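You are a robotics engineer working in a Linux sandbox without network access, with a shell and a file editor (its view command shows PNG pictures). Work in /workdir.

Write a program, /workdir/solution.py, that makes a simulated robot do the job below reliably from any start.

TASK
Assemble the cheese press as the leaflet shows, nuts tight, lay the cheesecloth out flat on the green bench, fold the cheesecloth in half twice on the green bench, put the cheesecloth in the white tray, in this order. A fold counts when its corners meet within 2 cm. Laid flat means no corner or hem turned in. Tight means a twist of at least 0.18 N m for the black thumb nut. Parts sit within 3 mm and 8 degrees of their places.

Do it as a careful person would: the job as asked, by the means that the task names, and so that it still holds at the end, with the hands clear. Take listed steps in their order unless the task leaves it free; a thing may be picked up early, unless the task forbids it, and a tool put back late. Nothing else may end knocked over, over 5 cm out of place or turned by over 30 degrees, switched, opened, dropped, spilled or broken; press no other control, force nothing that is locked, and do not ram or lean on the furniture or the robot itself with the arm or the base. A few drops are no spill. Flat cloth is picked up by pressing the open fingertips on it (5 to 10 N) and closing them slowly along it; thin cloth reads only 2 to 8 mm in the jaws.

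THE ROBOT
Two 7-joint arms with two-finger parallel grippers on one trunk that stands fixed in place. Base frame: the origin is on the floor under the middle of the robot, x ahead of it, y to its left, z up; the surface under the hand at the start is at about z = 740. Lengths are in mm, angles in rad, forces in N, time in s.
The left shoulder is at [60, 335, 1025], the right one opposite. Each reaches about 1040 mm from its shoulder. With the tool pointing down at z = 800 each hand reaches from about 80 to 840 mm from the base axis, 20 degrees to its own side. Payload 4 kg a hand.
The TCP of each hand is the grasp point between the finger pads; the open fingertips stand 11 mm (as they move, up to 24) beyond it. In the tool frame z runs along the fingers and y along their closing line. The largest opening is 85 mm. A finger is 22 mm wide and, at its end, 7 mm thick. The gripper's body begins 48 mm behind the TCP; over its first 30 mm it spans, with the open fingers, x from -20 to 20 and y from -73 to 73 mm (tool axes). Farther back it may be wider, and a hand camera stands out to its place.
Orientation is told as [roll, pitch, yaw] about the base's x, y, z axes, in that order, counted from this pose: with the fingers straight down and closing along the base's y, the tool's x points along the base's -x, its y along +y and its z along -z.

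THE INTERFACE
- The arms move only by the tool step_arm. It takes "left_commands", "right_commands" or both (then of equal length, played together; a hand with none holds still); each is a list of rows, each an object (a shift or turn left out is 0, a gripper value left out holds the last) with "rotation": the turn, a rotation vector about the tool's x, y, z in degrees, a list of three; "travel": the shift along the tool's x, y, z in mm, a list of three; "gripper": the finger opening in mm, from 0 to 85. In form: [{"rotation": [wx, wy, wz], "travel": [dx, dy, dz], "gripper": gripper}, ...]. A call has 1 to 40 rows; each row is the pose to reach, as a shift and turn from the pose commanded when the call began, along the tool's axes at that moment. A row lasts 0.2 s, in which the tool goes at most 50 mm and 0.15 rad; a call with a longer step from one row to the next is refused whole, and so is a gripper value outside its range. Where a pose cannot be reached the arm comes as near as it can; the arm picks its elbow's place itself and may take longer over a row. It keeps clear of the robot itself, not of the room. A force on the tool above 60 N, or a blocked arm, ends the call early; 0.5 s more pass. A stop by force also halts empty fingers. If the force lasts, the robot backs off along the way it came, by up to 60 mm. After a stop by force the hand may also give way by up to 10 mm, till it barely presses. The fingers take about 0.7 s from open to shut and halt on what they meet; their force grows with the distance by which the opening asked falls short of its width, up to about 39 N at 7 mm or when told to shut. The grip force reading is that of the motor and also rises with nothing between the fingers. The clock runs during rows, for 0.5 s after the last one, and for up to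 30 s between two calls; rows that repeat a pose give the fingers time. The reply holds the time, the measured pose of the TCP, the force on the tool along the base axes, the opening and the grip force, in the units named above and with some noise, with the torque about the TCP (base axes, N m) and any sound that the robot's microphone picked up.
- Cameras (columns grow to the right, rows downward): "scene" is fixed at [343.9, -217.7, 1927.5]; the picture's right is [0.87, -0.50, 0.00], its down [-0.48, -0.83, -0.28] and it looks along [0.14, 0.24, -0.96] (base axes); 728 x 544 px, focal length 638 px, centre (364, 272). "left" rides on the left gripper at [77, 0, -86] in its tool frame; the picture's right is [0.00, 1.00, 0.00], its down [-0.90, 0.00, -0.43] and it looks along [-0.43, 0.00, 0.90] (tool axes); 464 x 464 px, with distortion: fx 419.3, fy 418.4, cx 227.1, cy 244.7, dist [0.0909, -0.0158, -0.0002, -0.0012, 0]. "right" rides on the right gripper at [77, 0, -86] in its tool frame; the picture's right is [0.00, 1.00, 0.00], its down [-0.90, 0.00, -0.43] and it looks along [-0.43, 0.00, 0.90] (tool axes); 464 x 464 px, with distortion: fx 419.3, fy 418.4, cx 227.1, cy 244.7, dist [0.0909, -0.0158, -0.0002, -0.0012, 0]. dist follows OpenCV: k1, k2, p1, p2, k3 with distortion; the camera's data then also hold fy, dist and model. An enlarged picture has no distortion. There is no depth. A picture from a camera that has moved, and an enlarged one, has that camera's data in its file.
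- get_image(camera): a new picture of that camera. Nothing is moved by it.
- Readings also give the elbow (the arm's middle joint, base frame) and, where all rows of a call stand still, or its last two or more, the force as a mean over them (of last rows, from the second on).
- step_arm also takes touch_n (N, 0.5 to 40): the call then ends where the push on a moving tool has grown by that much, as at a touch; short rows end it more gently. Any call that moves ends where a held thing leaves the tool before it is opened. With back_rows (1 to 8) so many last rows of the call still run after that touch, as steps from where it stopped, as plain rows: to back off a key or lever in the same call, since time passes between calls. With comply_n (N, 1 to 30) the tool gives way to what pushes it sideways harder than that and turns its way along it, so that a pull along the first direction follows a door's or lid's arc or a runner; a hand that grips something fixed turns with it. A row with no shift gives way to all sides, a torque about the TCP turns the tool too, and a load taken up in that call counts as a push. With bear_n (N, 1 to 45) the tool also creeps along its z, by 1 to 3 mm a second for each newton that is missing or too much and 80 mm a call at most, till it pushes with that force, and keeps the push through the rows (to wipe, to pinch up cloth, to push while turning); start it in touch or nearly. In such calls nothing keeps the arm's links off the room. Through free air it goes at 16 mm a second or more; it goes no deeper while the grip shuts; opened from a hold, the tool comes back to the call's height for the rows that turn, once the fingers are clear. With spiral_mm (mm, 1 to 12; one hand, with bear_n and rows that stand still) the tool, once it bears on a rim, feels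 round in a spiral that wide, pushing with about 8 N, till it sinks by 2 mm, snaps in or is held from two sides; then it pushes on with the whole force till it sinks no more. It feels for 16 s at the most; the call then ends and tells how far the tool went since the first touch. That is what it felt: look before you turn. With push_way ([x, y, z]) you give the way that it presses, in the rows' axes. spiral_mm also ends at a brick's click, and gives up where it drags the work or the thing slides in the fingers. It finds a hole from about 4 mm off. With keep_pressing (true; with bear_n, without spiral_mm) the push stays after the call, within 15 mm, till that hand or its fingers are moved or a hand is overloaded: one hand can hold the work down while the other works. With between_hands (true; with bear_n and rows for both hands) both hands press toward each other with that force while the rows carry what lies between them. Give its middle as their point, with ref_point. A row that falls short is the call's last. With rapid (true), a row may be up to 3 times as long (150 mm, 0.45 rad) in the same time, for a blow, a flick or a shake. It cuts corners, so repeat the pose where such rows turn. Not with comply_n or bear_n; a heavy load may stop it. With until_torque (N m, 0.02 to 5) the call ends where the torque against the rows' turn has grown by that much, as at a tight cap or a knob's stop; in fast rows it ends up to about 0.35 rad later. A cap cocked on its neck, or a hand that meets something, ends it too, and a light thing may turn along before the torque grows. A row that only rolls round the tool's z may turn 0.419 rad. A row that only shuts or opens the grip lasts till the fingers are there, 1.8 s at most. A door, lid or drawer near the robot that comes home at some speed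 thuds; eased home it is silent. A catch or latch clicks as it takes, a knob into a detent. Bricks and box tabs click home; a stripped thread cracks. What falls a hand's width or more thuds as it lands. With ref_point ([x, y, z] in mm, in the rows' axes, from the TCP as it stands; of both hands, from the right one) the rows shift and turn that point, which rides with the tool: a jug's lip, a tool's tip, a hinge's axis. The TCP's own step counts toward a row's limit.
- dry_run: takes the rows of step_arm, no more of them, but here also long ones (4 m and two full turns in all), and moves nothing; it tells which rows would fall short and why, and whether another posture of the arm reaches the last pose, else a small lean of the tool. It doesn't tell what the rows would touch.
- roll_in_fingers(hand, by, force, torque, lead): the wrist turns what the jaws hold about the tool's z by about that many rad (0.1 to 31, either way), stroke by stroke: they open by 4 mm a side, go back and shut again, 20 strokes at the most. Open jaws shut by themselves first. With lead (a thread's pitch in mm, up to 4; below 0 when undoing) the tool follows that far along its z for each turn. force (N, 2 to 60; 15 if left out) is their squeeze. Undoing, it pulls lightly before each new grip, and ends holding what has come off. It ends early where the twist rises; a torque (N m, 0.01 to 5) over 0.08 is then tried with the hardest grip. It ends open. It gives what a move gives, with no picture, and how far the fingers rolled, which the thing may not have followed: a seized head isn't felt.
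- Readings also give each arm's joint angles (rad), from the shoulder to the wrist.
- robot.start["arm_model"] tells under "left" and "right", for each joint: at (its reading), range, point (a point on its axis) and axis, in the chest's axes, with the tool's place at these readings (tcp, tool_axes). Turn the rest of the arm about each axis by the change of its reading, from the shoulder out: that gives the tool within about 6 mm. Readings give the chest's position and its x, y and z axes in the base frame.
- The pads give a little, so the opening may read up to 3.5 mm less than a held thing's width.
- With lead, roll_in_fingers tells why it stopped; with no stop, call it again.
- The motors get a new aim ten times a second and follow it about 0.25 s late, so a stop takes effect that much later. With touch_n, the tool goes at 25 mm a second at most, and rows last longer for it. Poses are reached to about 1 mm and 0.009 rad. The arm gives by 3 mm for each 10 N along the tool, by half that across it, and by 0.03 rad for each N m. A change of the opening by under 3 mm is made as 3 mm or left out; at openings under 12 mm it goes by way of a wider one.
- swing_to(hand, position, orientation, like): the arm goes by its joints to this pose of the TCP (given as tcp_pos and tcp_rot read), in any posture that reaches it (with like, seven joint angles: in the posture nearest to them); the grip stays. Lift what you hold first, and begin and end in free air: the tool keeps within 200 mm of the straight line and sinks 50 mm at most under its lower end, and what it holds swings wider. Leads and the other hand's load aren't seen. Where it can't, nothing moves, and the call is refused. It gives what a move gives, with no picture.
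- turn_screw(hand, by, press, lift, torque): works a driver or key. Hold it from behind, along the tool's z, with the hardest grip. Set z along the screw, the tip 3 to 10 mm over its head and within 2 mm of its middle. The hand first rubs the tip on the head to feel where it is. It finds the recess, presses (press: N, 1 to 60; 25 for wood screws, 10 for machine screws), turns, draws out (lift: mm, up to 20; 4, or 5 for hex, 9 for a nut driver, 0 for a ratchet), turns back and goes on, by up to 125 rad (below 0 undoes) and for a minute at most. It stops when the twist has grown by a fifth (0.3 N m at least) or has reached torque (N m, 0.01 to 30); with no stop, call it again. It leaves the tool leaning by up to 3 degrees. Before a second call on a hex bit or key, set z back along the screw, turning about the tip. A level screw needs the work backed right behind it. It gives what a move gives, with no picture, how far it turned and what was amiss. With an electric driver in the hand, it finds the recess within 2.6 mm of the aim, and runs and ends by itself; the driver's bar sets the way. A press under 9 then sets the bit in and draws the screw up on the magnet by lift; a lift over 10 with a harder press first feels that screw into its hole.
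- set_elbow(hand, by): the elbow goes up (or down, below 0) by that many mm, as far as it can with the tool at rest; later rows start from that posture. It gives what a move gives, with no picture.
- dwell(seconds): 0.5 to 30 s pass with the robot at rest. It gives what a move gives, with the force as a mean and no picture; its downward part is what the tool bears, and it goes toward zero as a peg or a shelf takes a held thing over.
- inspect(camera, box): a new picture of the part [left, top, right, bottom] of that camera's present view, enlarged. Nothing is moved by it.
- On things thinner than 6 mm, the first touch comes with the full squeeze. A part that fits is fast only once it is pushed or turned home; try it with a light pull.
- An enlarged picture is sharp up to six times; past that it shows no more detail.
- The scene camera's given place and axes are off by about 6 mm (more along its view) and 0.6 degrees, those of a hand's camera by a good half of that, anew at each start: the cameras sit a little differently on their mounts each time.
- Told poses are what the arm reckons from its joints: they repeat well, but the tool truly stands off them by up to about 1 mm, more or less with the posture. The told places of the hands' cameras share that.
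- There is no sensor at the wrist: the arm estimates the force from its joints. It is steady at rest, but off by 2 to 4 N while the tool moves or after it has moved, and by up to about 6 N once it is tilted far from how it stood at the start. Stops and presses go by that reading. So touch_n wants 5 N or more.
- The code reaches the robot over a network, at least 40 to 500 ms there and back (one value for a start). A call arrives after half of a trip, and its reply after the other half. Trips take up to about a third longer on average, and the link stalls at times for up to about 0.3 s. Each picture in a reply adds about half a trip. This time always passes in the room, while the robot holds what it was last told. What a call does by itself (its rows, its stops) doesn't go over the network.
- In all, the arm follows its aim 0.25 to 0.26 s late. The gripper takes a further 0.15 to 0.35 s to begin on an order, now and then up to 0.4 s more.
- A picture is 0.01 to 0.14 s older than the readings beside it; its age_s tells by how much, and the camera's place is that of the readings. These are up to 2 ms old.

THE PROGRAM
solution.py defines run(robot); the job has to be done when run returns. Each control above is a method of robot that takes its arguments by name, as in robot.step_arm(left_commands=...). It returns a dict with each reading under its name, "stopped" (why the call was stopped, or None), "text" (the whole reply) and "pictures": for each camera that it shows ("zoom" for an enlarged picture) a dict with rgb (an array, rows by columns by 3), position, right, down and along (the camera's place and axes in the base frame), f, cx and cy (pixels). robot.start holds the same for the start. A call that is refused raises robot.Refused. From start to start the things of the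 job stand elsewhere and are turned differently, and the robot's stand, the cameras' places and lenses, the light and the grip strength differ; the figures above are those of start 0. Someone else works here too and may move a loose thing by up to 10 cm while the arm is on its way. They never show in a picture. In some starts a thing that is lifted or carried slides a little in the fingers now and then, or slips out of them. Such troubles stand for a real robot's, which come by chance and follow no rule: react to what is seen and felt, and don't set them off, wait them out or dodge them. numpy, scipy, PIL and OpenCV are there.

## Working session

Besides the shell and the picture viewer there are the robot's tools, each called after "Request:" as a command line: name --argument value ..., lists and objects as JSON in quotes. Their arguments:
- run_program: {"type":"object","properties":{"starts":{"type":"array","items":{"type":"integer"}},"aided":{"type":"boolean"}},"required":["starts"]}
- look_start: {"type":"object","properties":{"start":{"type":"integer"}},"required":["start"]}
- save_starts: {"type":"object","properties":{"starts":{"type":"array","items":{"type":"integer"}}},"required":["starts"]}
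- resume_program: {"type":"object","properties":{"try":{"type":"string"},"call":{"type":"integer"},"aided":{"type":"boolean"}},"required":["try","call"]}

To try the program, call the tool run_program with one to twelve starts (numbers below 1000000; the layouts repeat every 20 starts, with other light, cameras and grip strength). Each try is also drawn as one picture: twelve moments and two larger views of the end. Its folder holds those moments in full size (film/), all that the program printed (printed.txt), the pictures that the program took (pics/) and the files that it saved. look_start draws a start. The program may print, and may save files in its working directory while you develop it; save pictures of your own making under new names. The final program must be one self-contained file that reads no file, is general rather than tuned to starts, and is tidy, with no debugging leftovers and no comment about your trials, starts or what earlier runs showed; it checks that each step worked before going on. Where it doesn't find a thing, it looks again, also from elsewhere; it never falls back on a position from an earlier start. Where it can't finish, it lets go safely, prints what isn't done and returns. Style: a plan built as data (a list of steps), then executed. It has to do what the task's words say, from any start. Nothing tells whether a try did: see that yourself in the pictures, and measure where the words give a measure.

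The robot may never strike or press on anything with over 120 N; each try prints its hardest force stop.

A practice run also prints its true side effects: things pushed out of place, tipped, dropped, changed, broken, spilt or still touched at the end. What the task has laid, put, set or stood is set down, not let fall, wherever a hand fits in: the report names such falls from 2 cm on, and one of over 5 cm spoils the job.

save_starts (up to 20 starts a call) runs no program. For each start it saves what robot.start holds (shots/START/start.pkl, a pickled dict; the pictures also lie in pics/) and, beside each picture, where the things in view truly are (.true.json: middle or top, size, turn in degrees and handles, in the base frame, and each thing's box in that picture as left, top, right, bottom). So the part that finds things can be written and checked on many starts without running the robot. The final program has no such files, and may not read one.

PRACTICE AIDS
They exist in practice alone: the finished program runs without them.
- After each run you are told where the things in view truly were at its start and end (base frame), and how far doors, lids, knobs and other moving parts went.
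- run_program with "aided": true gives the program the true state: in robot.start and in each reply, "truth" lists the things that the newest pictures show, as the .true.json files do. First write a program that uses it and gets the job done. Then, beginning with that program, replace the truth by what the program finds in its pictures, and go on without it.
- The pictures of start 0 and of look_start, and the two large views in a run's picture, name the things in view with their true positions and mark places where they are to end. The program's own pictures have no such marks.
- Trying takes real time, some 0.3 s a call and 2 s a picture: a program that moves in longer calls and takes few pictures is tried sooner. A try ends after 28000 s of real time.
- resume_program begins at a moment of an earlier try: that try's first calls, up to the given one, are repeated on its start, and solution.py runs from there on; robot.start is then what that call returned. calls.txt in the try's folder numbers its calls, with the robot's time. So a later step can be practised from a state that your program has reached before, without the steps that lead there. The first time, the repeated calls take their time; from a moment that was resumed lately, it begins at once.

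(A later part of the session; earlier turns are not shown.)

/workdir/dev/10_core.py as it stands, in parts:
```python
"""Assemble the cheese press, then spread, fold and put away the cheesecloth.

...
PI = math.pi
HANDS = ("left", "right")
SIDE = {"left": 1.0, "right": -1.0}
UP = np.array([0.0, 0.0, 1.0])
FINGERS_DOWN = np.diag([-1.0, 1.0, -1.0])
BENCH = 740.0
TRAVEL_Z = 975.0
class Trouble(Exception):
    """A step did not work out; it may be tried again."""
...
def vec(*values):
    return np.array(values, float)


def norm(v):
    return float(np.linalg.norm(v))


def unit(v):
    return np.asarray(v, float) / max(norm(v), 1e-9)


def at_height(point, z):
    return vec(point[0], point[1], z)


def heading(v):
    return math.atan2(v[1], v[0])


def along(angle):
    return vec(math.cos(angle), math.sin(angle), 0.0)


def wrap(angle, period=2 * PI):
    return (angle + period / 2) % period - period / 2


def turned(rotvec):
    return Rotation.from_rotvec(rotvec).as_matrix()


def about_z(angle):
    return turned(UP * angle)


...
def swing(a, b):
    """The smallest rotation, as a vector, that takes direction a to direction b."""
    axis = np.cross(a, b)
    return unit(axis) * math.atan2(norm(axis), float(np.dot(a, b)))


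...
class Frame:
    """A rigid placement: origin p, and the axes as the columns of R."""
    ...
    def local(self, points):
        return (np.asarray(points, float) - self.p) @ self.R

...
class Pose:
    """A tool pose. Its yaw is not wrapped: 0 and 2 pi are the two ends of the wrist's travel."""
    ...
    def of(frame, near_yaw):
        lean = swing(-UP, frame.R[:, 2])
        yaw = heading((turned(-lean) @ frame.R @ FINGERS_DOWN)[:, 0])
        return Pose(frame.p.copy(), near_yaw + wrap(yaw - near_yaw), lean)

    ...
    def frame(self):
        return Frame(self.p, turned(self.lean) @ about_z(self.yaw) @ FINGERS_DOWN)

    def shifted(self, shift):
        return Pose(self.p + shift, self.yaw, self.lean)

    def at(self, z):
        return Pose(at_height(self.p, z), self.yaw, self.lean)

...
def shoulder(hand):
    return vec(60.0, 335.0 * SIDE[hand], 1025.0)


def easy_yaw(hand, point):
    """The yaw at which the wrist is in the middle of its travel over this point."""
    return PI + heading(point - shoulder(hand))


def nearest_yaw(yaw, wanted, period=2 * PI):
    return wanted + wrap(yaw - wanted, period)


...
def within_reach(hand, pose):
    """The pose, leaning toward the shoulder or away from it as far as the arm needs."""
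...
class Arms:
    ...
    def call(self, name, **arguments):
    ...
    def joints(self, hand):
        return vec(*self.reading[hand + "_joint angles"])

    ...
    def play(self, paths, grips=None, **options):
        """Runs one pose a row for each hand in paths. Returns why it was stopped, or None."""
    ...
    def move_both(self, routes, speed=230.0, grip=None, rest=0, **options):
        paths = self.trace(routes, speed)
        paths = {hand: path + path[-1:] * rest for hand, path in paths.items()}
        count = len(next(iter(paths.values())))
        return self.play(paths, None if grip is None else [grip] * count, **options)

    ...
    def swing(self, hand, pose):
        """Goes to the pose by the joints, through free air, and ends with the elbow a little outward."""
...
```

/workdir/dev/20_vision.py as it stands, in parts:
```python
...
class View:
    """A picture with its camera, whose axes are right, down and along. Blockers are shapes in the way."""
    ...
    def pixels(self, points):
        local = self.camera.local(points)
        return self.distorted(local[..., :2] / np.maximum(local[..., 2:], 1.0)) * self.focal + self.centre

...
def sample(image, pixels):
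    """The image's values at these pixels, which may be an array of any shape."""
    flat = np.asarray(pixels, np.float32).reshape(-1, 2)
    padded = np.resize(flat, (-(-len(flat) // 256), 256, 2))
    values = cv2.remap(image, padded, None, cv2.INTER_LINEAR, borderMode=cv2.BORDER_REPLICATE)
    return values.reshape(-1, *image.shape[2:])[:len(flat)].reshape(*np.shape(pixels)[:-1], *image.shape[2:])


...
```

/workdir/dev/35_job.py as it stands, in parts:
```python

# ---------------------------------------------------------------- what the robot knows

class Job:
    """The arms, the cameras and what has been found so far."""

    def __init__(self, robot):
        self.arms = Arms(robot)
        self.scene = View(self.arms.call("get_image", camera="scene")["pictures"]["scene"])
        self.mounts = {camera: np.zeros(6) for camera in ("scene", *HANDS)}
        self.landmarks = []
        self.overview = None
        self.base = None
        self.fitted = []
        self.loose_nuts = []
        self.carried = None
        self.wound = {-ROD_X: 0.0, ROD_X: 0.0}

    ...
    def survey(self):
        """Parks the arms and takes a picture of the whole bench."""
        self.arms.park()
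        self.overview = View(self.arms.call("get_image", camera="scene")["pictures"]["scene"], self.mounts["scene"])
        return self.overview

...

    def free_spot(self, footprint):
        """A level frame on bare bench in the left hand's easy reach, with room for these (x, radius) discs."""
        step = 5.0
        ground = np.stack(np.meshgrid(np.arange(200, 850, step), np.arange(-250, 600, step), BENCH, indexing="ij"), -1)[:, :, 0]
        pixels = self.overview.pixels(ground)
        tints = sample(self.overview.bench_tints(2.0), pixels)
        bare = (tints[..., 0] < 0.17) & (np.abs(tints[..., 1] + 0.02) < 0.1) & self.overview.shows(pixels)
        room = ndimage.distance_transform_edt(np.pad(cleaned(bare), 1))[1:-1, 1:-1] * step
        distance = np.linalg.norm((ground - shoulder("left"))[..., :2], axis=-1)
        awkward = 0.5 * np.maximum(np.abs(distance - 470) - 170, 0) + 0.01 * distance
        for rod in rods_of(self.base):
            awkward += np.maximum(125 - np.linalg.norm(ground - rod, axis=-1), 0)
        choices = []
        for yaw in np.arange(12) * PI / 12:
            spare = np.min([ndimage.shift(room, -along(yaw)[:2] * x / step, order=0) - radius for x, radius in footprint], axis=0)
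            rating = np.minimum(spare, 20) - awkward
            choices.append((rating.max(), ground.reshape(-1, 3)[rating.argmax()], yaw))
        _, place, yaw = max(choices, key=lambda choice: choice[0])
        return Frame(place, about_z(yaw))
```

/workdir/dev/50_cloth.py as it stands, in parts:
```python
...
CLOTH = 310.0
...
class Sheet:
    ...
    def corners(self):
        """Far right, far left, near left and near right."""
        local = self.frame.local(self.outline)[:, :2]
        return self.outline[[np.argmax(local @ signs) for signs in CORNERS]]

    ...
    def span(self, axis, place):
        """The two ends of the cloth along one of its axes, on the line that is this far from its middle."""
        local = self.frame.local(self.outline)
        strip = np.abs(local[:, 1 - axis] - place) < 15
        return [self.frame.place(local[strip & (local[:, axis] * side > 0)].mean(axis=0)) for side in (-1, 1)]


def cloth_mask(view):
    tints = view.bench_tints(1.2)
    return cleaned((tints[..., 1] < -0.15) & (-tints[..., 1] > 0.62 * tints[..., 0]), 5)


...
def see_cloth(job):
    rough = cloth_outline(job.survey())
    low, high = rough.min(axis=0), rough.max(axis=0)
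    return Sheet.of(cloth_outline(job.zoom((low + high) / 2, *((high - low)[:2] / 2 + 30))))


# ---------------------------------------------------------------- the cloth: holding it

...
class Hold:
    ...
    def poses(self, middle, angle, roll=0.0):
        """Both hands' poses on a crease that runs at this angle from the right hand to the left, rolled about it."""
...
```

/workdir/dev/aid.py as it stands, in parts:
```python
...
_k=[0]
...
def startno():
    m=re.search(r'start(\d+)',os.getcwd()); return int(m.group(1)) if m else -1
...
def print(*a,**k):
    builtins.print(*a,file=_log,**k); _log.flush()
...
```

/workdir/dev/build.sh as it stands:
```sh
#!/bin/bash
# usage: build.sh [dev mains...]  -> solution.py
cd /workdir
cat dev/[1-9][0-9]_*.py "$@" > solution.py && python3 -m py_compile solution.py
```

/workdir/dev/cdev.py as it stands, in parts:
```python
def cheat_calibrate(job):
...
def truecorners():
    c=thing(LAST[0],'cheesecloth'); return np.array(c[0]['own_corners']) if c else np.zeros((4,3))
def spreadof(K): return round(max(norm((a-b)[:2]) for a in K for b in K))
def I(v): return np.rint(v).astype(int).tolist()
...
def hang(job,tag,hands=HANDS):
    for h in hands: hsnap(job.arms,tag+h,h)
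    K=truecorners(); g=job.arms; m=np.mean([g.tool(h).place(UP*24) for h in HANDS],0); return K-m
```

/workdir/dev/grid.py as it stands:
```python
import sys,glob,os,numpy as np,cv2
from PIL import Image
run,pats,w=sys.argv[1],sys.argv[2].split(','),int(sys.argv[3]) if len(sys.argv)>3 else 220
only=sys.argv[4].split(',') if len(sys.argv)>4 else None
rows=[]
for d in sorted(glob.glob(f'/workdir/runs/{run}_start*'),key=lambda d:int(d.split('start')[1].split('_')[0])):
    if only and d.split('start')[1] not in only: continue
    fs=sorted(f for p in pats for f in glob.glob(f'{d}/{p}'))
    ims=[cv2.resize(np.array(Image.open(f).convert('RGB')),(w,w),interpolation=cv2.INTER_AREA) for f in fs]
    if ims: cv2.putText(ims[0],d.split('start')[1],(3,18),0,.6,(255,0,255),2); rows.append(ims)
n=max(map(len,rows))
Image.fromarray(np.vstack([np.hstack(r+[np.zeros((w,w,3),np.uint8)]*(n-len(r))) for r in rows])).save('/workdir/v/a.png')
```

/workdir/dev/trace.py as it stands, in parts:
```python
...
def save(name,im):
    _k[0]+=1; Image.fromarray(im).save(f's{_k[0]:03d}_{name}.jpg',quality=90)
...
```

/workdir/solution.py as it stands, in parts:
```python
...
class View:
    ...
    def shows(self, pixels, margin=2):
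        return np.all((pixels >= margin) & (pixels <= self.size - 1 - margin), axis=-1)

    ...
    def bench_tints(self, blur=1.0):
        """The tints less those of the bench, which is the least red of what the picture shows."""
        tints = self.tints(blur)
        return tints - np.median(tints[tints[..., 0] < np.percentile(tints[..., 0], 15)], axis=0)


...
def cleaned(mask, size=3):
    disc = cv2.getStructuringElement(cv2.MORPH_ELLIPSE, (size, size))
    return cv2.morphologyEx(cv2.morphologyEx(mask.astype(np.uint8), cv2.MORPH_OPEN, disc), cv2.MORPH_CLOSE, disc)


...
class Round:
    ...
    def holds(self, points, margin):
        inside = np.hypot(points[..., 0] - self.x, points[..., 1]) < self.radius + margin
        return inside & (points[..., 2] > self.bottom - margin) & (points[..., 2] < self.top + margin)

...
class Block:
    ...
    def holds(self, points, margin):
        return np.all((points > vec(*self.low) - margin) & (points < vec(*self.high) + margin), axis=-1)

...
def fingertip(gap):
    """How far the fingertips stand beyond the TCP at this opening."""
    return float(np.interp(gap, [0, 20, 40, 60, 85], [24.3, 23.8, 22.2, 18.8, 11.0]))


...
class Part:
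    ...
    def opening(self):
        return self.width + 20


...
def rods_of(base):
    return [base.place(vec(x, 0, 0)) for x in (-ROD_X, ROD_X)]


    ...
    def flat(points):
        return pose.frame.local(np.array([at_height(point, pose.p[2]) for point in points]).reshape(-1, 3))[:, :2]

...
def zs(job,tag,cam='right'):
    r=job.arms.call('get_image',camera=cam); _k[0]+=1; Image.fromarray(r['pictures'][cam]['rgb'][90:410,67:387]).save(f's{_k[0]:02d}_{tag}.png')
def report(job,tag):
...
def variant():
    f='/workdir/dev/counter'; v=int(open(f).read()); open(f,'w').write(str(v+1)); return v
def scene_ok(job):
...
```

View /workdir/v/a.png

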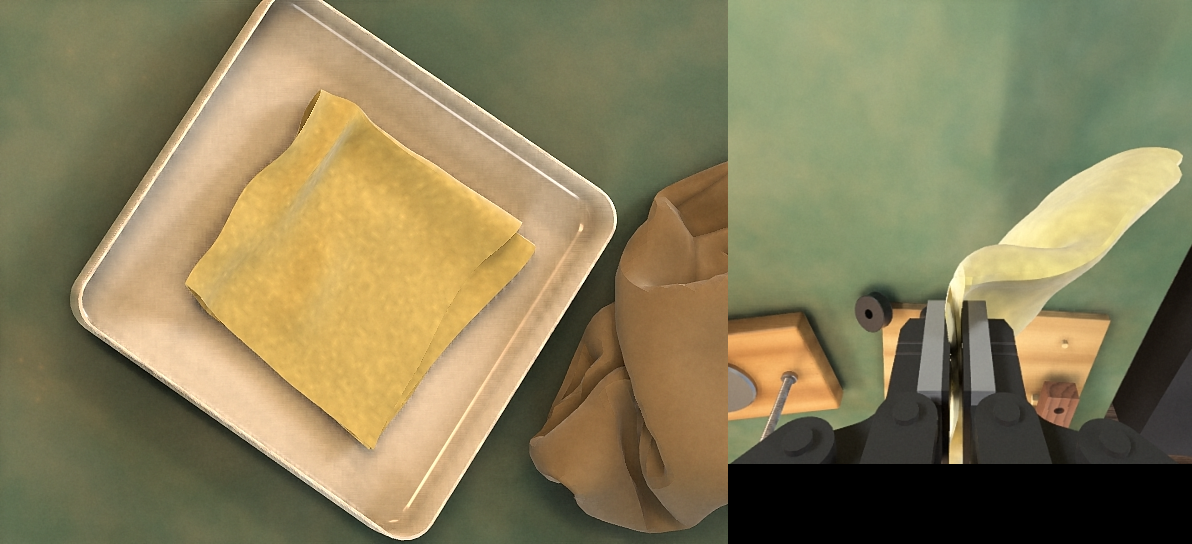

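```bash
cd /workdir; for d in $(ls -d runs/032* | sort -V); do echo $(basename $d) $(grep -E '^(V|flat|F1|F2|TRAY)' $d/log.txt | sed 's/, /,/g' | tr '\n' ';'); done; python3 dev/grid.py 032 's0*z*' 200
```

```text
032_start35 V F E1;flat [-160,145,-147,-149];F1 [160,315] miss [3,4,10] [13,-6,15];F2 [159,157] SPREAD 26 x [-1,-3,-8,11] y [8,-2,6,-12] z [17,4,1,20];TRAY [166,136] SPREAD 48 x [0,9,8,-18] y [10,11,9,-29] z [44,32,1,35];
032_start55 V F E3;flat [-161,140,-129,-158];F1 [156,317] miss [-2,-7,9] [6,-5,17];F2 [164,161] SPREAD 37 x [0,0,0,0] y [22,-14,-8,0] z [12,2,1,18];
032_start75 V F E3top;flat [-159,145,-143,-147];F1 [157,312] miss [0,10,9] [62,-5,6];F2 [159,151] SPREAD 19 x [-4,-2,-7,12] y [6,-6,0,1] z [11,2,1,12];TRAY [163,162] SPREAD 35 x [-5,1,-5,8] y [15,-17,-14,17] z [6,6,5,32];
032_start95 V F E1;flat [-161,145,-144,-158];F1 [155,314] miss [-10,-5,4] [0,-5,13];F2 [163,157] SPREAD 38 x [-4,-8,-4,16] y [18,-2,-2,-14] z [11,4,1,18];TRAY [170,157] SPREAD 36 x [8,-14,-14,20] y [19,-4,-3,-11] z [14,18,5,24];
032_start115 V H E1;flat [-160,146,-130,-135];F1 [156,321] miss [0,-17,0] [3,-8,1];F2 [158,149] SPREAD 36 x [-11,7,4,1] y [-16,12,18,-14] z [15,2,1,15];TRAY [162,133] SPREAD 97 x [-44,34,26,-17] y [-28,29,20,-20] z [15,1,1,30];
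032_start135 V H E3;flat [-160,144,-126,-145];F1 [155,311] miss [-9,-9,-10] [8,-2,-1];F2 [160,149] SPREAD 30 x [-5,2,-12,15] y [-4,2,-4,8] z [10,1,1,7];TRAY [162,148] SPREAD 146 x [-23,53,-26,-4] y [28,-93,30,35] z [16,4,5,6];
032_start155 V H E3top;flat [-160,147,-143,-150];F1 [156,323] miss [0,-11,-1] [2,-12,1];F2 [163,157] SPREAD 12 x [-4,5,3,-4] y [-4,-6,6,2] z [11,1,1,14];TRAY [139,152] SPREAD 124 x [-8,-35,-35,79] y [72,-32,-23,-16] z [21,6,5,7];
```

View /workdir/v/a.png

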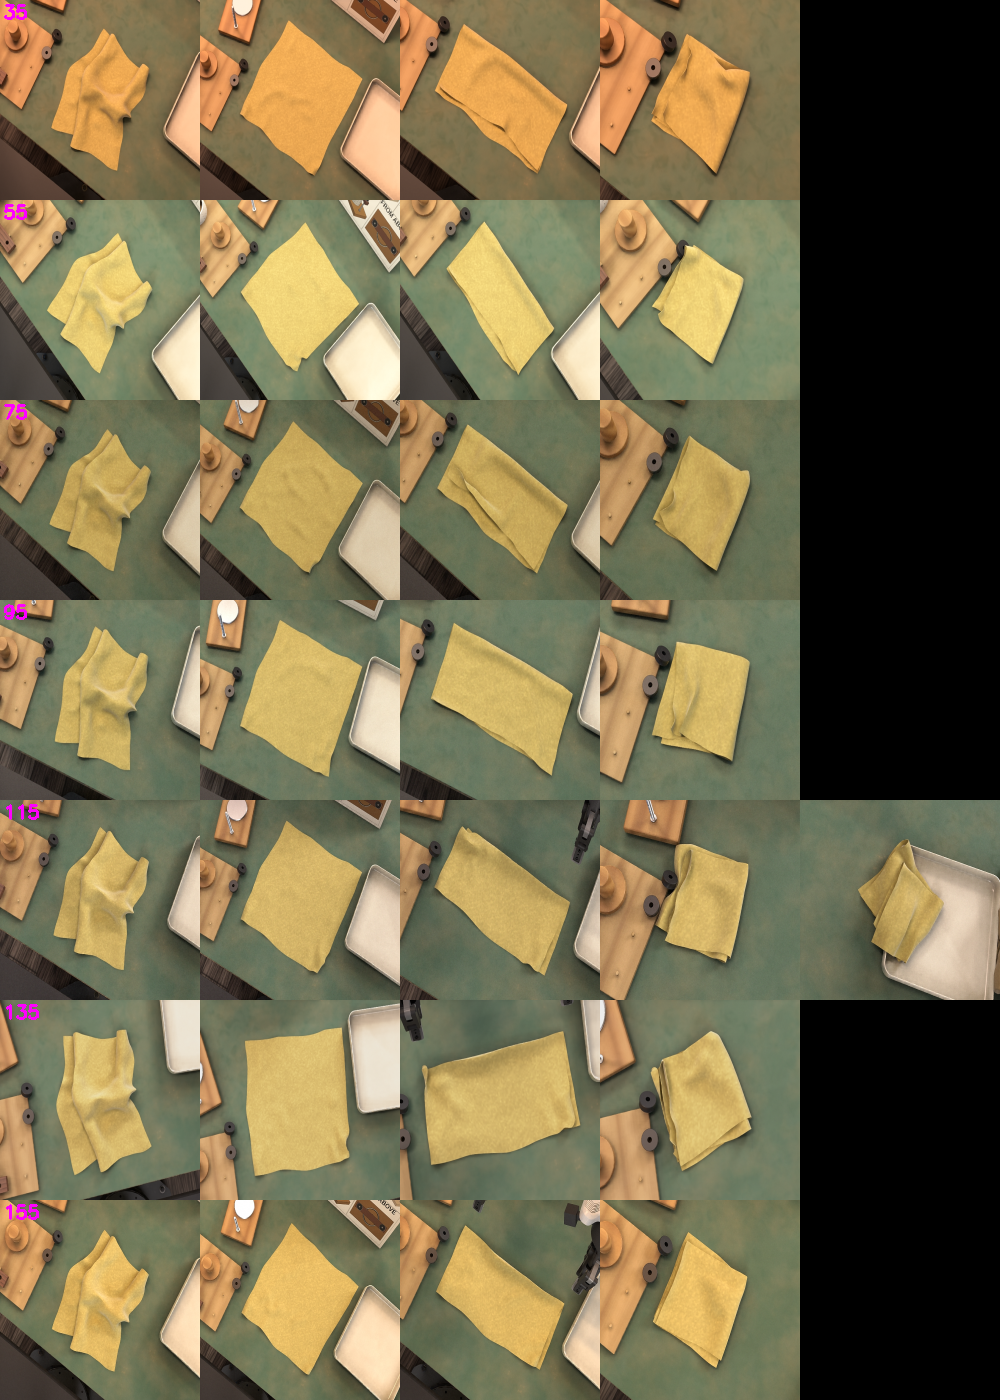

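```bash
cd /workdir; ls shots | tr '\n' ' '; cat dev/20_vision.py | head -120; cat dev/cl2.py | head -60
```

```text
0 1 10 11 12 13 14 15 16 17 18 19 2 3 4 5 6 7 8 9 

# ---------------------------------------------------------------- pictures

MOUNT_DOUBT = vec(3.0, 3.0, 4.0, 0.007, 0.007, 0.007)


class View:
    """A picture with its camera, whose axes are right, down and along. Blockers are shapes in the way."""

    def __init__(self, picture, mount=np.zeros(6), blockers=()):
        self.rgb = np.asarray(picture["rgb"])[..., :3]
        self.smooth = cv2.GaussianBlur(self.rgb.astype(np.float32), (0, 0), 0.7)
        self.blockers = list(blockers)
        axes = np.column_stack([picture["right"], picture["down"], picture["along"]])
        self.told = Frame(vec(*picture["position"]), Rotation.from_matrix(axes).as_matrix())
        self.focal = vec(picture["f"], picture.get("fy", picture["f"]))
        self.centre = vec(picture["cx"], picture["cy"])
        self.dist = np.resize(np.asarray(picture.get("dist", np.zeros(5)), float), 5)
        self.size = vec(self.rgb.shape[1], self.rgb.shape[0])
        self.camera = self.told
        self.remount(mount)

    def remount(self, mount):
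        """Sets how far the camera sits off its told place: a shift and a turn, in its own axes."""
        self.camera = self.told @ Frame(mount[:3], turned(mount[3:]))

    def distorted(self, xy):
        k1, k2, p1, p2, k3 = self.dist
        x, y = xy[..., 0], xy[..., 1]
        r2 = np.minimum(x * x + y * y, 2.0)
        gain = 1 + r2 * (k1 + r2 * (k2 + r2 * k3))
        return np.stack([x * gain + 2 * p1 * x * y + p2 * (r2 + 2 * x * x),
                         y * gain + p1 * (r2 + 2 * y * y) + 2 * p2 * x * y], -1)

    def pixels(self, points):
        local = self.camera.local(points)
        return self.distorted(local[..., :2] / np.maximum(local[..., 2:], 1.0)) * self.focal + self.centre

    def rays(self, pixels):
        seen = (np.asarray(pixels, float) - self.centre) / self.focal
        xy = seen.copy()
        for _ in range(5):
            xy += seen - self.distorted(xy)
        return np.concatenate([xy, np.ones_like(xy[..., :1])], -1) @ self.camera.R.T

    def on_level(self, pixels, z):
        rays = self.rays(pixels)
        return self.camera.p + rays * (z - self.camera.p[2]) / rays[..., 2:]

    def shows(self, pixels, margin=2):
        return np.all((pixels >= margin) & (pixels <= self.size - 1 - margin), axis=-1)

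    def tints(self, blur=1.0):
        """Redness, blueness and brightness as logarithms, so that a colour cast is a plain offset."""
        red, green, blue = cv2.split(np.log(cv2.GaussianBlur(self.rgb.astype(np.float32), (0, 0), blur) + 4))
        return cv2.merge([red - green, blue - green, green])

    def bench_tints(self, blur=1.0):
        """The tints less those of the bench, which is the least red of what the picture shows."""
        tints = self.tints(blur)
        return tints - np.median(tints[tints[..., 0] < np.percentile(tints[..., 0], 15)], axis=0)


def sample(image, pixels):
    """The image's values at these pixels, which may be an array of any shape."""
    flat = np.asarray(pixels, np.float32).reshape(-1, 2)
    padded = np.resize(flat, (-(-len(flat) // 256), 256, 2))
    values = cv2.remap(image, padded, None, cv2.INTER_LINEAR, borderMode=cv2.BORDER_REPLICATE)
    return values.reshape(-1, *image.shape[2:])[:len(flat)].reshape(*np.shape(pixels)[:-1], *image.shape[2:])


def cleaned(mask, size=3):
    disc = cv2.getStructuringElement(cv2.MORPH_ELLIPSE, (size, size))
    return cv2.morphologyEx(cv2.morphologyEx(mask.astype(np.uint8), cv2.MORPH_OPEN, disc), cv2.MORPH_CLOSE, disc)


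def contours_of(mask):
    found = cv2.findContours(mask.astype(np.uint8), cv2.RETR_EXTERNAL, cv2.CHAIN_APPROX_NONE)[0]
    return [c[:, 0].astype(float) for c in sorted(found, key=cv2.contourArea, reverse=True)]


def bench_area(tints, margin):
    """A mask of the bench with all that lies on it, widened by margin pixels."""
    green = cleaned((tints[..., 0] < 0.09) & (np.abs(tints[..., 1]) < 0.08), 5)
    outlines = [c for c in contours_of(green) if len(c) > 40]
    if not outlines:
        return np.ones_like(green)
    hull = cv2.convexHull(np.concatenate(outlines).astype(np.int32))
    area = cv2.fillConvexPoly(np.zeros_like(green), hull, 1)
    return cv2.polylines(area, [hull], True, 1, max(1, int(2 * margin)))
X,Y=vec(1,0,0),vec(0,1,0)
def toppinch(g,P,op,thick,force=7,step=6):
    z={h:BENCH+thick+low(P[h],op) for h in P}
    g.move_both({h:[P[h].at(z[h]+40),P[h].at(z[h]+8),P[h].at(z[h]+4),P[h].at(z[h]+1)] for h in P},grip=op)
    bear(g,{h:[g.aim[h]]*4 for h in P},force)
    gaps=list(np.linspace(op,14,math.ceil((op-14)/step)+1)[1:])+[0,0,0,0]
    bear(g,{h:[g.aim[h]]*len(gaps) for h in P},force,gaps)
    print('  shut',[g.gap(h) for h in P],'z',[round(g.tool(h).p[2]-low(P[h],0),1) for h in P])
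def bear(g,paths,f,gaps=None): return g.play(paths,gaps,bear_n=f)
def pair(c,u,half,yaws,lean):
    return {h:Pose(c+u*half*SIDE[h],yaws[h],lean*np.cross(UP,u*SIDE[h])) for h in HANDS}
def lay(g,end,d,turn=0,floor=BENCH,roll=0,rel=8,dr=50,wide=30,fw=0,name='',L=145):
    """d points from the crease to the free ends"""
    A=dict(g.aim); M=(A['left'].p+A['right'].p)/2
    def at(P,h,turn=turn,r=0):
        out={}
        for k in HANDS:
            F=Frame(A[k].p+A[k].frame.R[:,2]*24,A[k].frame.R); Rr=turned(r*np.cross(UP,-d))@about_z(turn)
            tipp=at_height(P+about_z(turn)@at_height(F.p-(A['left'].p+A['left'].frame.R[:,2]*24+A['right'].p+A['right'].frame.R[:,2]*24)/2,0),floor+h)
            Q=Pose.of(Frame(tipp-Rr@F.R[:,2]*24,Rr@F.R),A[k].yaw+turn); Q=reachable(k,Q); Q.p=tipp-Q.frame.R[:,2]*24; out[k]=Q
        return out
    g.move_both(route(at(M,25,0),at(M,190,0),at(end+d*(L+dr),190)),speed=130,rest=2); print('  hang',[g.gap(h) for h in HANDS]); hsnap(g,'hang'+name,'left')
    g.move_both(route(at(end+d*(L+dr),L+15),at(end+d*(20+dr*.6),45,r=roll*.7),at(end+d*12,rel+4,r=roll),at(end,rel,r=roll)),speed=120,rest=1)
    gaps=list(np.linspace(14,wide,3))+[wide]*2
    g.play({h:[g.aim[h].shifted(-d*(w/2)+UP*w/2*math.sin(roll)) for w in gaps]+[g.aim[h].shifted(-d*(wide/2+fw)+UP*wide/2*math.sin(roll))] for h in HANDS},gaps+[wide])
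    g.move_both({h:[reachable(h,g.aim[h].shifted(UP*30-d*10))] for h in HANDS},speed=100)
def flatten(g,end=320):
    K=cloth(g.robot.start); spread(g,K,end); g.move_both(route(line(end-5,767)),speed=80); letgo(g,{h:Y*SIDE[h] for h in HANDS},46); drag(g,{h:-X*25 for h in HANDS})
def spreadof(K): return max(norm((a-b)[:2]) for a in K for b in K)
def park(g,hands=HANDS):
    g.move_both({h:[reachable(h,g.aim[h].at(880)),Pose(vec(330,450*SIDE[h],1000),g.aim[h].yaw)] for h in hands})
```

```bash
cd /workdir; cat > /tmp/m.py <<'E'
import pickle,json,glob,sys
exec(open('dev/10_core.py').read()); exec(open('dev/20_vision.py').read())
from PIL import Image
ims=[]
for n in range(20):
    s=pickle.load(open(f'shots/{n}/start.pkl','rb')); v=View(s['pictures']['scene'])
    T=json.load(open(sorted(glob.glob(f'shots/{n}/pics/*scene*.true.json'))[0])); T=T if isinstance(T,list) else T['things']
    c=[t for t in T if t['name']=='cheesecloth'][0]; K=np.array(c['own_corners']); m=K.mean(0)
    a=np.arange(200,-200,-1.6); G=np.stack(np.meshgrid(m[0]+a,m[1]+a,743,indexing='ij'),-1)[:,:,0]
    im=np.ascontiguousarray(sample(v.rgb,v.pixels(G)))
    for i,k in enumerate(K): p=(int((m[1]+200-k[1])/1.6),int((m[0]+200-k[0])/1.6)); cv2.putText(im,str(i),p,0,.4,(255,0,0),1)
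    cv2.putText(im,f'{n} {int(m[0])},{int(m[1])}',(2,14),0,.45,(255,0,255),1); ims.append(im)
Image.fromarray(np.vstack([np.hstack(ims[i*5:i*5+5]) for i in range(4)])).save('v/a.png')
E
python3 /tmp/m.py
```

```text
(no output)
```

View /workdir/v/a.png

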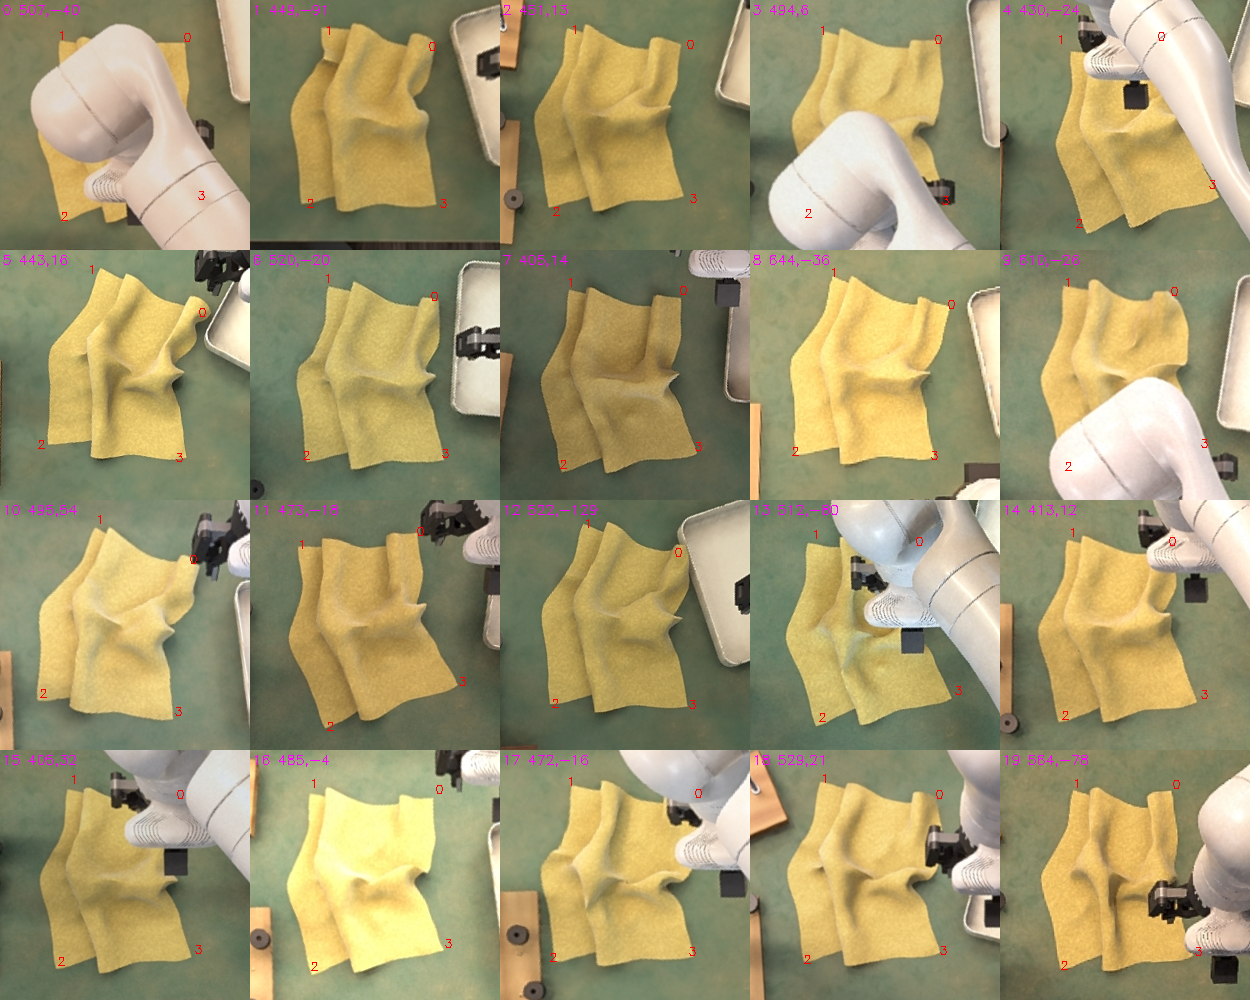

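```bash
cd /workdir; cp dev/50_cloth.py dev/old_50_cloth.py; python3 - <<'E'
s=open('dev/35_job.py').read()
a=s.index('    def free_spot(')
s=s[:a]+'''    def room(self, also_free=None):
        """For each place of GROUND, how far it is from all but bare bench; below zero where it is covered."""
        pixels = self.overview.pixels(GROUND)
        tints = sample(self.overview.bench_tints(2.0), pixels)
        bare = (tints[..., 0] < 0.17) & (np.abs(tints[..., 1] + 0.02) < 0.1)
        if also_free is not None:
            bare |= sample(also_free, pixels) > 0
        bare = np.pad(cleaned(bare & self.overview.shows(pixels)), 1)
        return GRID * (ndimage.distance_transform_edt(bare) - ndimage.distance_transform_edt(1 - bare))[1:-1, 1:-1]

    def free_spot(self, footprint):
        """A level frame on bare bench in the left hand's easy reach, with room for these (x, radius) discs."""
        room = self.room()
        distance = np.linalg.norm((GROUND - shoulder("left"))[..., :2], axis=-1)
        awkward = 0.5 * np.maximum(np.abs(distance - 470) - 170, 0) + 0.01 * distance
        for rod in rods_of(self.base):
            awkward += np.maximum(125 - np.linalg.norm(GROUND - rod, axis=-1), 0)
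        choices = []
        for yaw in np.arange(12) * PI / 12:
            spare = np.min([ndimage.shift(room, -along(yaw)[:2] * x / GRID, order=0) - radius for x, radius in footprint], axis=0)
            rating = np.minimum(spare, 20) - awkward
            choices.append((rating.max(), GROUND.reshape(-1, 3)[rating.argmax()], yaw))
        _, place, yaw = max(choices, key=lambda choice: choice[0])
        return Frame(place, about_z(yaw))
'''
s=s.replace('''# ---------------------------------------------------------------- what the robot knows
''','''# ---------------------------------------------------------------- what the robot knows

GRID = 5.0
GROUND = np.stack(np.meshgrid(np.arange(200, 900, GRID), np.arange(-400, 600, GRID), BENCH, indexing="ij"), -1)[:, :, 0]

''')
open('dev/35_job.py','w').write(s)
s=open('dev/10_core.py').read()
a=s.index('    def park(')
s=s[:a]+'''    def rise(self, height, hands=HANDS):
        low = [hand for hand in hands if self.aim[hand].p[2] < height - 5]
        if low:
            self.move_both({hand: [within_reach(hand, self.aim[hand].at(height))] for hand in low})

    def park(self, hands=HANDS):
        """Takes the arms out of the scene camera's way."""
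        spots = {hand: Pose(vec(400, 620 * SIDE[hand], 1020), PI + 0.7 * SIDE[hand]) for hand in hands}
        away = [hand for hand in hands if norm(self.aim[hand].p - spots[hand].p) > 8]
        self.rise(TRAVEL_Z, away)
        for hand in sorted(away, key=lambda hand: self.aim[hand].p[0]):
            self.swing(hand, spots[hand])
'''
open('dev/10_core.py','w').write(s)
s=open('dev/old_50_cloth.py').read()
a=s.index('def cloth_mask')
head=s[:a].rstrip()+'''

    def corner_way(self, corner):
        """The direction that halves the cloth's angle at this corner, pointing in."""
        offsets = self.outline - corner
        distance = np.linalg.norm(offsets, axis=1)
        ways = (offsets / np.maximum(distance, 1)[:, None])[(distance > 15) & (distance < 42)]
        sides = np.cross(ways.mean(axis=0), ways)[:, 2] > 0
        return heading(unit(ways[sides].mean(axis=0)) + unit(ways[~sides].mean(axis=0)))


'''
mid=s[a:s.index('# ---------------------------------------------------------------- the cloth: holding it')]
new='''def find_lane(job, back, ahead, half_width, wanted):
    """The frame near the wanted point that has most bare bench round this rectangle, and that margin."""
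    room = job.room(cv2.dilate(cloth_mask(job.overview), np.ones((7, 7), np.uint8)))
    spots = [(x, y) for x in np.arange(-back, ahead + 1, (back + ahead) / 24) for y in (-half_width, half_width)]
    spots += [(x, y) for x in (-back, 0, ahead) for y in np.linspace(-half_width, half_width, 25)]
    distance = np.linalg.norm(GROUND - at_height(wanted, BENCH), axis=-1)
    choices = []
    for yaw in np.radians(np.arange(-20, 21, 4)):
        shifts = (about_z(yaw)[:2, :2] @ np.transpose(spots)).T / GRID
        spare = np.min([ndimage.shift(room, -shift, order=0, cval=-50) for shift in shifts], axis=0)
        rating = np.minimum(spare, 30) - 0.05 * distance - 12 * abs(yaw)
        choices.append((rating.max(), GROUND.reshape(-1, 3)[rating.argmax()], yaw, spare.flat[rating.argmax()]))
    _, place, yaw, spare = max(choices, key=lambda choice: choice[0])
    return Frame(place, about_z(yaw)), spare


# ---------------------------------------------------------------- the cloth: holding it

TIP = fingertip(0)


def tips_at(hand, point, yaw, lean=np.zeros(3)):
    """The pose in which the shut fingertips are at the point, leaning more if the arm needs that."""
    lean = within_reach(hand, Pose(point + turned(lean) @ UP * TIP, yaw, lean)).lean
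    return Pose(point + turned(lean) @ UP * TIP, yaw, lean)


@dataclass
class Nip:
    """A hand's place at a ridge of cloth: where its shut fingertips are, and which way is out across the ridge.

    camera is 1 or -1 for the way along the ridge that the hand's camera is on; splay leans the wrist that way.
    """
    point: np.ndarray
    out: float
    camera: float
    splay: float = 0.0

    def pose(self, hand, roll=0.0):
        """With a roll, the wrist leans inward across the ridge."""
        ridge = along(self.out + self.camera * PI / 2)
        yaw = nearest_yaw(heading(ridge) + PI, easy_yaw(hand, self.point))
        lean = turned(np.cross(along(self.out), UP) * roll) @ turned(np.cross(UP, ridge) * self.splay)
        level = Pose.of(Frame(self.point, lean @ about_z(yaw) @ FINGERS_DOWN), yaw)
        return tips_at(hand, self.point, level.yaw, level.lean)

    def moved(self, outward=0.0, up=0.0):
        return Nip(self.point + along(self.out) * outward + UP * up, self.out, self.camera, self.splay)

    def toward(self, other, share):
        return Nip(self.point + (other.point - self.point) * share, self.out + wrap(other.out - self.out) * share,
                   self.camera, self.splay + (other.splay - self.splay) * share)


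def posed(nips, outward=0.0, up=0.0, roll=0.0):
    return {hand: nip.moved(outward, up).pose(hand, roll) for hand, nip in nips.items()}


def carry(job, *stages, **options):
    """Moves the hands together through stages, each of which has a pose for every one of them."""
    job.arms.move_both({hand: [stage[hand] for stage in stages] for hand in stages[0]}, **options)


def come_over(job, poses, opening):
    """Brings the hands through free air to a little above these poses."""
    arms = job.arms
    middle = np.mean([pose.p for pose in poses.values()], axis=0)
    for hand in sorted(poses, key=lambda hand: -poses[hand].p[0]):
        if norm((arms.aim[hand].p - poses[hand].p)[:2]) > 200:
            arms.rise(TRAVEL_Z, [hand])
            aside = poses[hand].shifted(unit(at_height(poses[hand].p - middle, 0)) * 30)
            arms.swing(hand, within_reach(hand, aside.at(TRAVEL_Z)))
    carry(job, {hand: pose.shifted(UP * 60) for hand, pose in poses.items()}, grip=opening)


def pinch(job, poses, opening, force, sweeps=None, step=6):
    """Presses the open fingers on the cloth and shuts them slowly.

    A hand with a sweep moves that way meanwhile, so that one finger stays put and the other scoops an edge up.
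    """
    arms = job.arms
    come_over(job, poses, opening)
    touch = {}
    for hand, pose in poses.items():
        lean = norm(pose.lean)
        touch[hand] = pose.shifted(UP * (11 * math.sin(lean) - (TIP - fingertip(opening)) * math.cos(lean)))
    arms.move_both({hand: [pose.shifted(UP * rise) for rise in (40, 8, 4, 1)] for hand, pose in touch.items()}, grip=opening)
    arms.play({hand: [arms.aim[hand]] * 4 for hand in poses}, bear_n=force)
    gaps = [*np.linspace(opening, 14, math.ceil((opening - 14) / step) + 1)[1:], 0, 0, 0, 0]
    paths = {}
    for hand in poses:
        start, sweep = arms.aim[hand], sweeps[hand] if sweeps else 0
        paths[hand] = [start.shifted(sweep * (opening - gap) / 2 + UP * 0.7 * (fingertip(gap + step) - fingertip(opening)))
                       for gap in gaps]
    arms.play(paths, gaps, bear_n=force)
    check_holding(job, poses)


def check_holding(job, hands=HANDS):
    for hand in hands:
        if not 1.2 < job.arms.gap(hand) < 16:
            raise Trouble(f"the {hand} hand does not hold the cloth")


def scoop(job, nips, opening=44.0, force=8.0, outside=4.0, roll=0.0):
    """One finger pins the cloth near its edge and the other pushes the edge up against it. Returns the holds."""
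    ways = {hand: -along(nip.out) for hand, nip in nips.items()}
    pinch(job, posed(nips, outside - opening / 2, roll=-roll), opening, force, ways)
    return {hand: nip.moved(outside - opening) for hand, nip in nips.items()}


def open_along(job, ways, opening):
    """Opens the fingers while each hand moves its way by half the opening."""
    arms = job.arms
    gaps = [*np.linspace(14, opening, math.ceil((opening - 14) / 8) + 1), opening]
    arms.play({hand: [arms.aim[hand].shifted(way * gap / 2) for gap in gaps] for hand, way in ways.items()}, gaps)


def lift_off(job, hands=HANDS, by=34.0):
    arms = job.arms
    carry(job, {hand: within_reach(hand, arms.aim[hand].shifted(UP * by)) for hand in hands}, speed=100)


def pat(job, nips, strokes, force=5.0):
    """Brings the shut fingertips down on the cloth by way of these (outward, up) places."""
    def stage(outward, up):
        return {hand: nip.moved(outward, up + 11 * abs(math.sin(nip.splay))).pose(hand) for hand, nip in nips.items()}

    arms = job.arms
    carry(job, stage(strokes[0][0], 40), grip=0, rest=3)
    carry(job, *(stage(*stroke) for stroke in strokes), speed=70)
    arms.play({hand: [arms.aim[hand]] * 4 for hand in nips}, bear_n=force)
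'''
open('dev/50_cloth.py','w').write(head+mid+new)
E
cat > dev/nip.py <<'E'
def zs(job,tag,cam='right'):
    r=job.arms.call('get_image',camera=cam); _k[0]+=1; Image.fromarray(r['pictures'][cam]['rgb'][90:410,67:387]).save(f's{_k[0]:02d}_{tag}.png')
def report(job,tag):
    s=see_cloth(job); K=truecorners(); D=K-K.mean(0); D=D@s.frame.R; print(tag,I(s.size),'SPREAD',spreadof(K),'x',I(D[:,0]),'y',I(D[:,1]),'z',I(K[:,2]-740)); return s
def Q(job): print(' q',*[job.arms.joints(h).round(1).tolist() for h in HANDS])
def axes(s): return [at_height(c,BENCH) for c in s.corners],s.frame.R[:,0],s.frame.R[:,1]
def variant():
    f='/workdir/dev/counter'; v=int(open(f).read()); open(f,'w').write(str(v+1)); return v
def flatrep(tag):
    K=truecorners(); F=Frame((K[0]+K[1])/2,about_z(heading(K[1]-K[0])-PI/2)); L=F.local(K)
    print(tag,'w',round(norm(K[1]-K[0])),'K2',I(L[2]),'K3',I(L[3]))
def line(lane,held,half,x,z,out,roll=0.0,splay=None):
    return {h:Nip(lane.place(vec(x,half*SIDE[h],z)),lane.yaw+out,n.camera,n.splay if splay is None else splay).pose(h,roll) for h,n in held.items()}
def spread_end(job,s,lane,inset,op=44):
    C=dict(zip(HANDS,s.corners[2:])); N={}
    for h in HANDS:
        o=s.corner_way(C[h])+SIDE[h]*PI/4+PI
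        N[h]=Nip(at_height(C[h],BENCH)+along(o+SIDE[h]*PI/2)*inset,o,-1)
    print(' outs',[round(math.degrees(n.out-PI)) for n in N.values()])
    held=scoop(job,N,op,7); half=CLOTH/2-inset+1
    near=lane.local((held['left'].point+held['right'].point)/2)[0]
    L=lambda x,z,d=0,r=0: line(lane,held,half-d,x,z,PI,r)
    carry(job,posed(held,0,36),speed=100)
    carry(job,L(near+40,135,6),L(40,300),L(200,300,0,-.2),speed=200,rest=1); check_holding(job)
    carry(job,L(200,280,0,-.2),L(0,44),L(-60,13),L(-112,11),speed=150,rest=1)
    carry(job,L(-117,3),speed=80)
    open_along(job,dict.fromkeys(HANDS,-lane.R[:,0]),46); lift_off(job); zs(job,'s'); flatrep('s0')
    return {h:Nip(lane.place(vec(-155,min(half,141)*SIDE[h],0)),lane.yaw+PI,-1) for h in HANDS}
def spread_side(job,s,lane):
    C=dict(zip(HANDS,s.corners[2:])); N={}
    for h in HANDS:
        o=s.corner_way(C[h])-SIDE[h]*PI/4+PI
        N[h]=Nip(at_height(C[h],BENCH)+along(o-SIDE[h]*PI/2)*6,o,-SIDE[h])
    held=scoop(job,N,40,7,3); half=CLOTH/2-36
    near=lane.local((held['left'].point+held['right'].point)/2)[0]
    def L(x,z,d=0,r=0): return {h:Nip(lane.place(vec(x,(half-d)*SIDE[h],z)),lane.yaw+SIDE[h]*PI/2,-SIDE[h],-r).pose(h) for h in HANDS}
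    carry(job,posed(held,0,36),speed=100)
    carry(job,L(near+40,135,5),L(40,320),L(200,320,0,.2),speed=200,rest=1); check_holding(job)
    carry(job,L(200,296,0,.2),L(-20,46),L(-70,13),L(-141,11),speed=150,rest=1)
    carry(job,L(-146,3),speed=80)
    open_along(job,{h:lane.R[:,1]*SIDE[h] for h in HANDS},46); lift_off(job); zs(job,'s'); flatrep('s0')
def stretch_pair(job,A,B,by=14,inset=9,yaws=None):
    """left presses at A, right at B"""
    g=job.arms; u=unit(at_height(A-B,0)); P={'left':A,'right':B}
    N={h:tips_at(h,at_height(P[h],BENCH),easy_yaw(h,P[h])) for h in HANDS}
    come_over(job,N,0); carry(job,*[{h:N[h].shifted(UP*z) for h in HANDS} for z in(20,8,3)],grip=0)
    g.play({h:[g.aim[h]]*4 for h in HANDS},bear_n=5)
    g.play({h:[g.aim[h].shifted(u*SIDE[h]*by*k/5) for k in(1,2,3,4,5,5)] for h in HANDS},bear_n=5); lift_off(job)
def fold_h(job,s,strip,op=48,half=128,depth=24,drag=50,roll=.55,side=0):
    g=job.arms; o=s.frame.yaw
    l,r=(np.mean(s.span(0,y),axis=0) for y in(122,-122)); a=(heading(l-r)-PI/2+o)/2
    F=Frame(at_height((l+r)/2,BENCH+2),about_z(a)); held={h:Nip(F.place(vec(0,half*SIDE[h],0)),a,-SIDE[h]) for h in HANDS}
    pinch(job,posed(held),op,8)
    half+=2; L=CLOTH/2+8-depth; end=CLOTH/4-depth
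    carry(job,line(F,held,half,0,23,0),line(F,held,half,0,188,0),speed=130); check_holding(job)
    P=lambda back,z,sh=0: line(strip,held,half,end-back,z,0,-roll*sh)
    carry(job,P(L+drag,190),speed=130,rest=2); check_holding(job)
    carry(job,P(L+drag,L+15),P(20+.6*drag,45,.7),P(12,12,1),P(0,8,1),speed=120,rest=1)
    ah=strip.R[:,0]
    open_along(job,dict.fromkeys(HANDS,ah+UP*math.sin(roll)),30)
    g.move_both({h:[g.aim[h].shifted(ah*14),within_reach(h,g.aim[h].shifted(ah*24+UP*30))] for h in HANDS},speed=100)
def fold_over(job,N,to,short=34,height=13,op=44,outside=5):
    held=scoop(job,N,op,8,outside); zs(job,'b')
    ends={h:n.moved(short) for h,n in to.items()}
    D=np.mean([norm(ends[h].point-held[h].point) for h in held])
    st=lambda sh,z: posed({h:held[h].toward(ends[h],sh) for h in held},0,z)
    carry(job,st(.04,18),st(.42,.42*D),st(.58,.42*D),st(.88,height+.12*D),speed=110); check_holding(job)
    carry(job,st(1,height),speed=60,rest=1)
    open_along(job,{h:-along(n.out) for h,n in to.items()},56); lift_off(job); zs(job,'c')
    pat(job,to,[(40,12),(14,11),(6,7)]); lift_off(job)
def transfer(job,s,tray,hands,op=50,outside=5,force=9,tip=.07,taut=0):
    g=job.arms; C,X,Y=axes(s); o=s.frame.yaw; ty=wrap(tray.yaw,PI/2)+PI/2; t=along(ty)
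    if hands==2: N={'left':Nip(C[1]-Y*20,o,-1,-.28),'right':Nip(C[0]+Y*20,o,-1,.2)}
    else: N={'right':Nip((C[0]+C[1])/2,o,1)}
    held=scoop(job,N,op,force,outside,tip); zs(job,'t')
    mid=np.mean([n.point for n in held.values()],0); turn=ty-o if hands==2 else ty-PI-o
    if hands==1: t=-t
    def st(m,turn,z): return {h:Nip(at_height(m,z)+about_z(turn)@(n.point-mid+unit(n.point-mid)*taut),o+turn,n.camera,n.splay).pose(h) for h,n in held.items()}
    carry(job,st(mid,0,775),speed=80)
    carry(job,st(mid-along(o)*60,0,925),speed=110); check_holding(job,held)
    K=hang(job,'h',['right']); print('H',spreadof(K),I(K[:,2]))
    carry(job,st(tray.p-t*85,turn,925),speed=130,rest=2); check_holding(job,held)
    carry(job,st(tray.p-t*85,turn,880),st(tray.p+t*5,turn,785),st(tray.p+t*42,turn,754),speed=100,rest=1)
    open_along(job,dict.fromkeys(held,t),40); lift_off(job,held,70)
E
cat > dev/main_c17.py <<'E'
def run(robot):
    job=Job(robot); g=job.arms; n=startno(); v=VAR[n]
    print('V',v)
    tray=cheat_calibrate(job)
    try:
        s=see_cloth(job); lane,sp=find_lane(job,160,175,157,vec(480,0,0)); print('lane',I(lane.p[:2]),round(math.degrees(lane.yaw)),round(sp))
        if v[0]=='side':
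            spread_side(job,s,lane); s=see_cloth(job); C,X,Y=axes(s)
            stretch_pair(job,C[1]+(-X-Y)*14,C[3]+(X+Y)*8)
        else:
            E=spread_end(job,s,lane,v[1]); pat(job,E,[(-26,20),(-22,8),(-18,3)]); lift_off(job)
        s=see_cloth(job); flatrep('s1')
        strip,sp=find_lane(job,100,115,185,vec(430,0,0)); print('strip',I(strip.p[:2]),round(math.degrees(strip.yaw)),round(sp))
        fold_h(job,s,strip)
        s=see_cloth(job); K=truecorners(); print('F1',I(s.size),'miss',I((K[0]-K[3])@s.frame.R),I((K[1]-K[2])@s.frame.R))
        C,X,Y=axes(s); o=s.frame.yaw-PI/2
        fold_over(job,{'left':Nip(C[0]-X*20,o,1,.2),'right':Nip(C[3]+X*16,o,1,-.28)},{'left':Nip(C[1]-X*20,o,1,.2),'right':Nip(C[2]+X*16,o,1,-.28)})
        s=report(job,'F2')
        transfer(job,s,tray,v[2]); report(job,'TRAY')
    except Trouble as t:
        print('TROUBLE',t); g.move_both({h:[g.aim[h]]*3 for h in HANDS},grip=40); job.survey()
VAR={175:('side',0,2),47:('side',0,1),195:('end',14,2),67:('end',14,1),41:('end',14,2),215:('end',36,1),87:('end',36,2)}
E
dev/build.sh dev/aid.py dev/cdev.py dev/nip.py dev/main_c17.py; grep -n "park(" dev/*0_*.py dev/35*.py; python3 -c "
import ast;ast.parse(open('solution.py').read())"; python3 -m pyflakes solution.py 2>/dev/null | head
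```

```text
dev/10_core.py:297:    def park(self, hands=HANDS):
dev/35_job.py:38:        self.arms.park()
```

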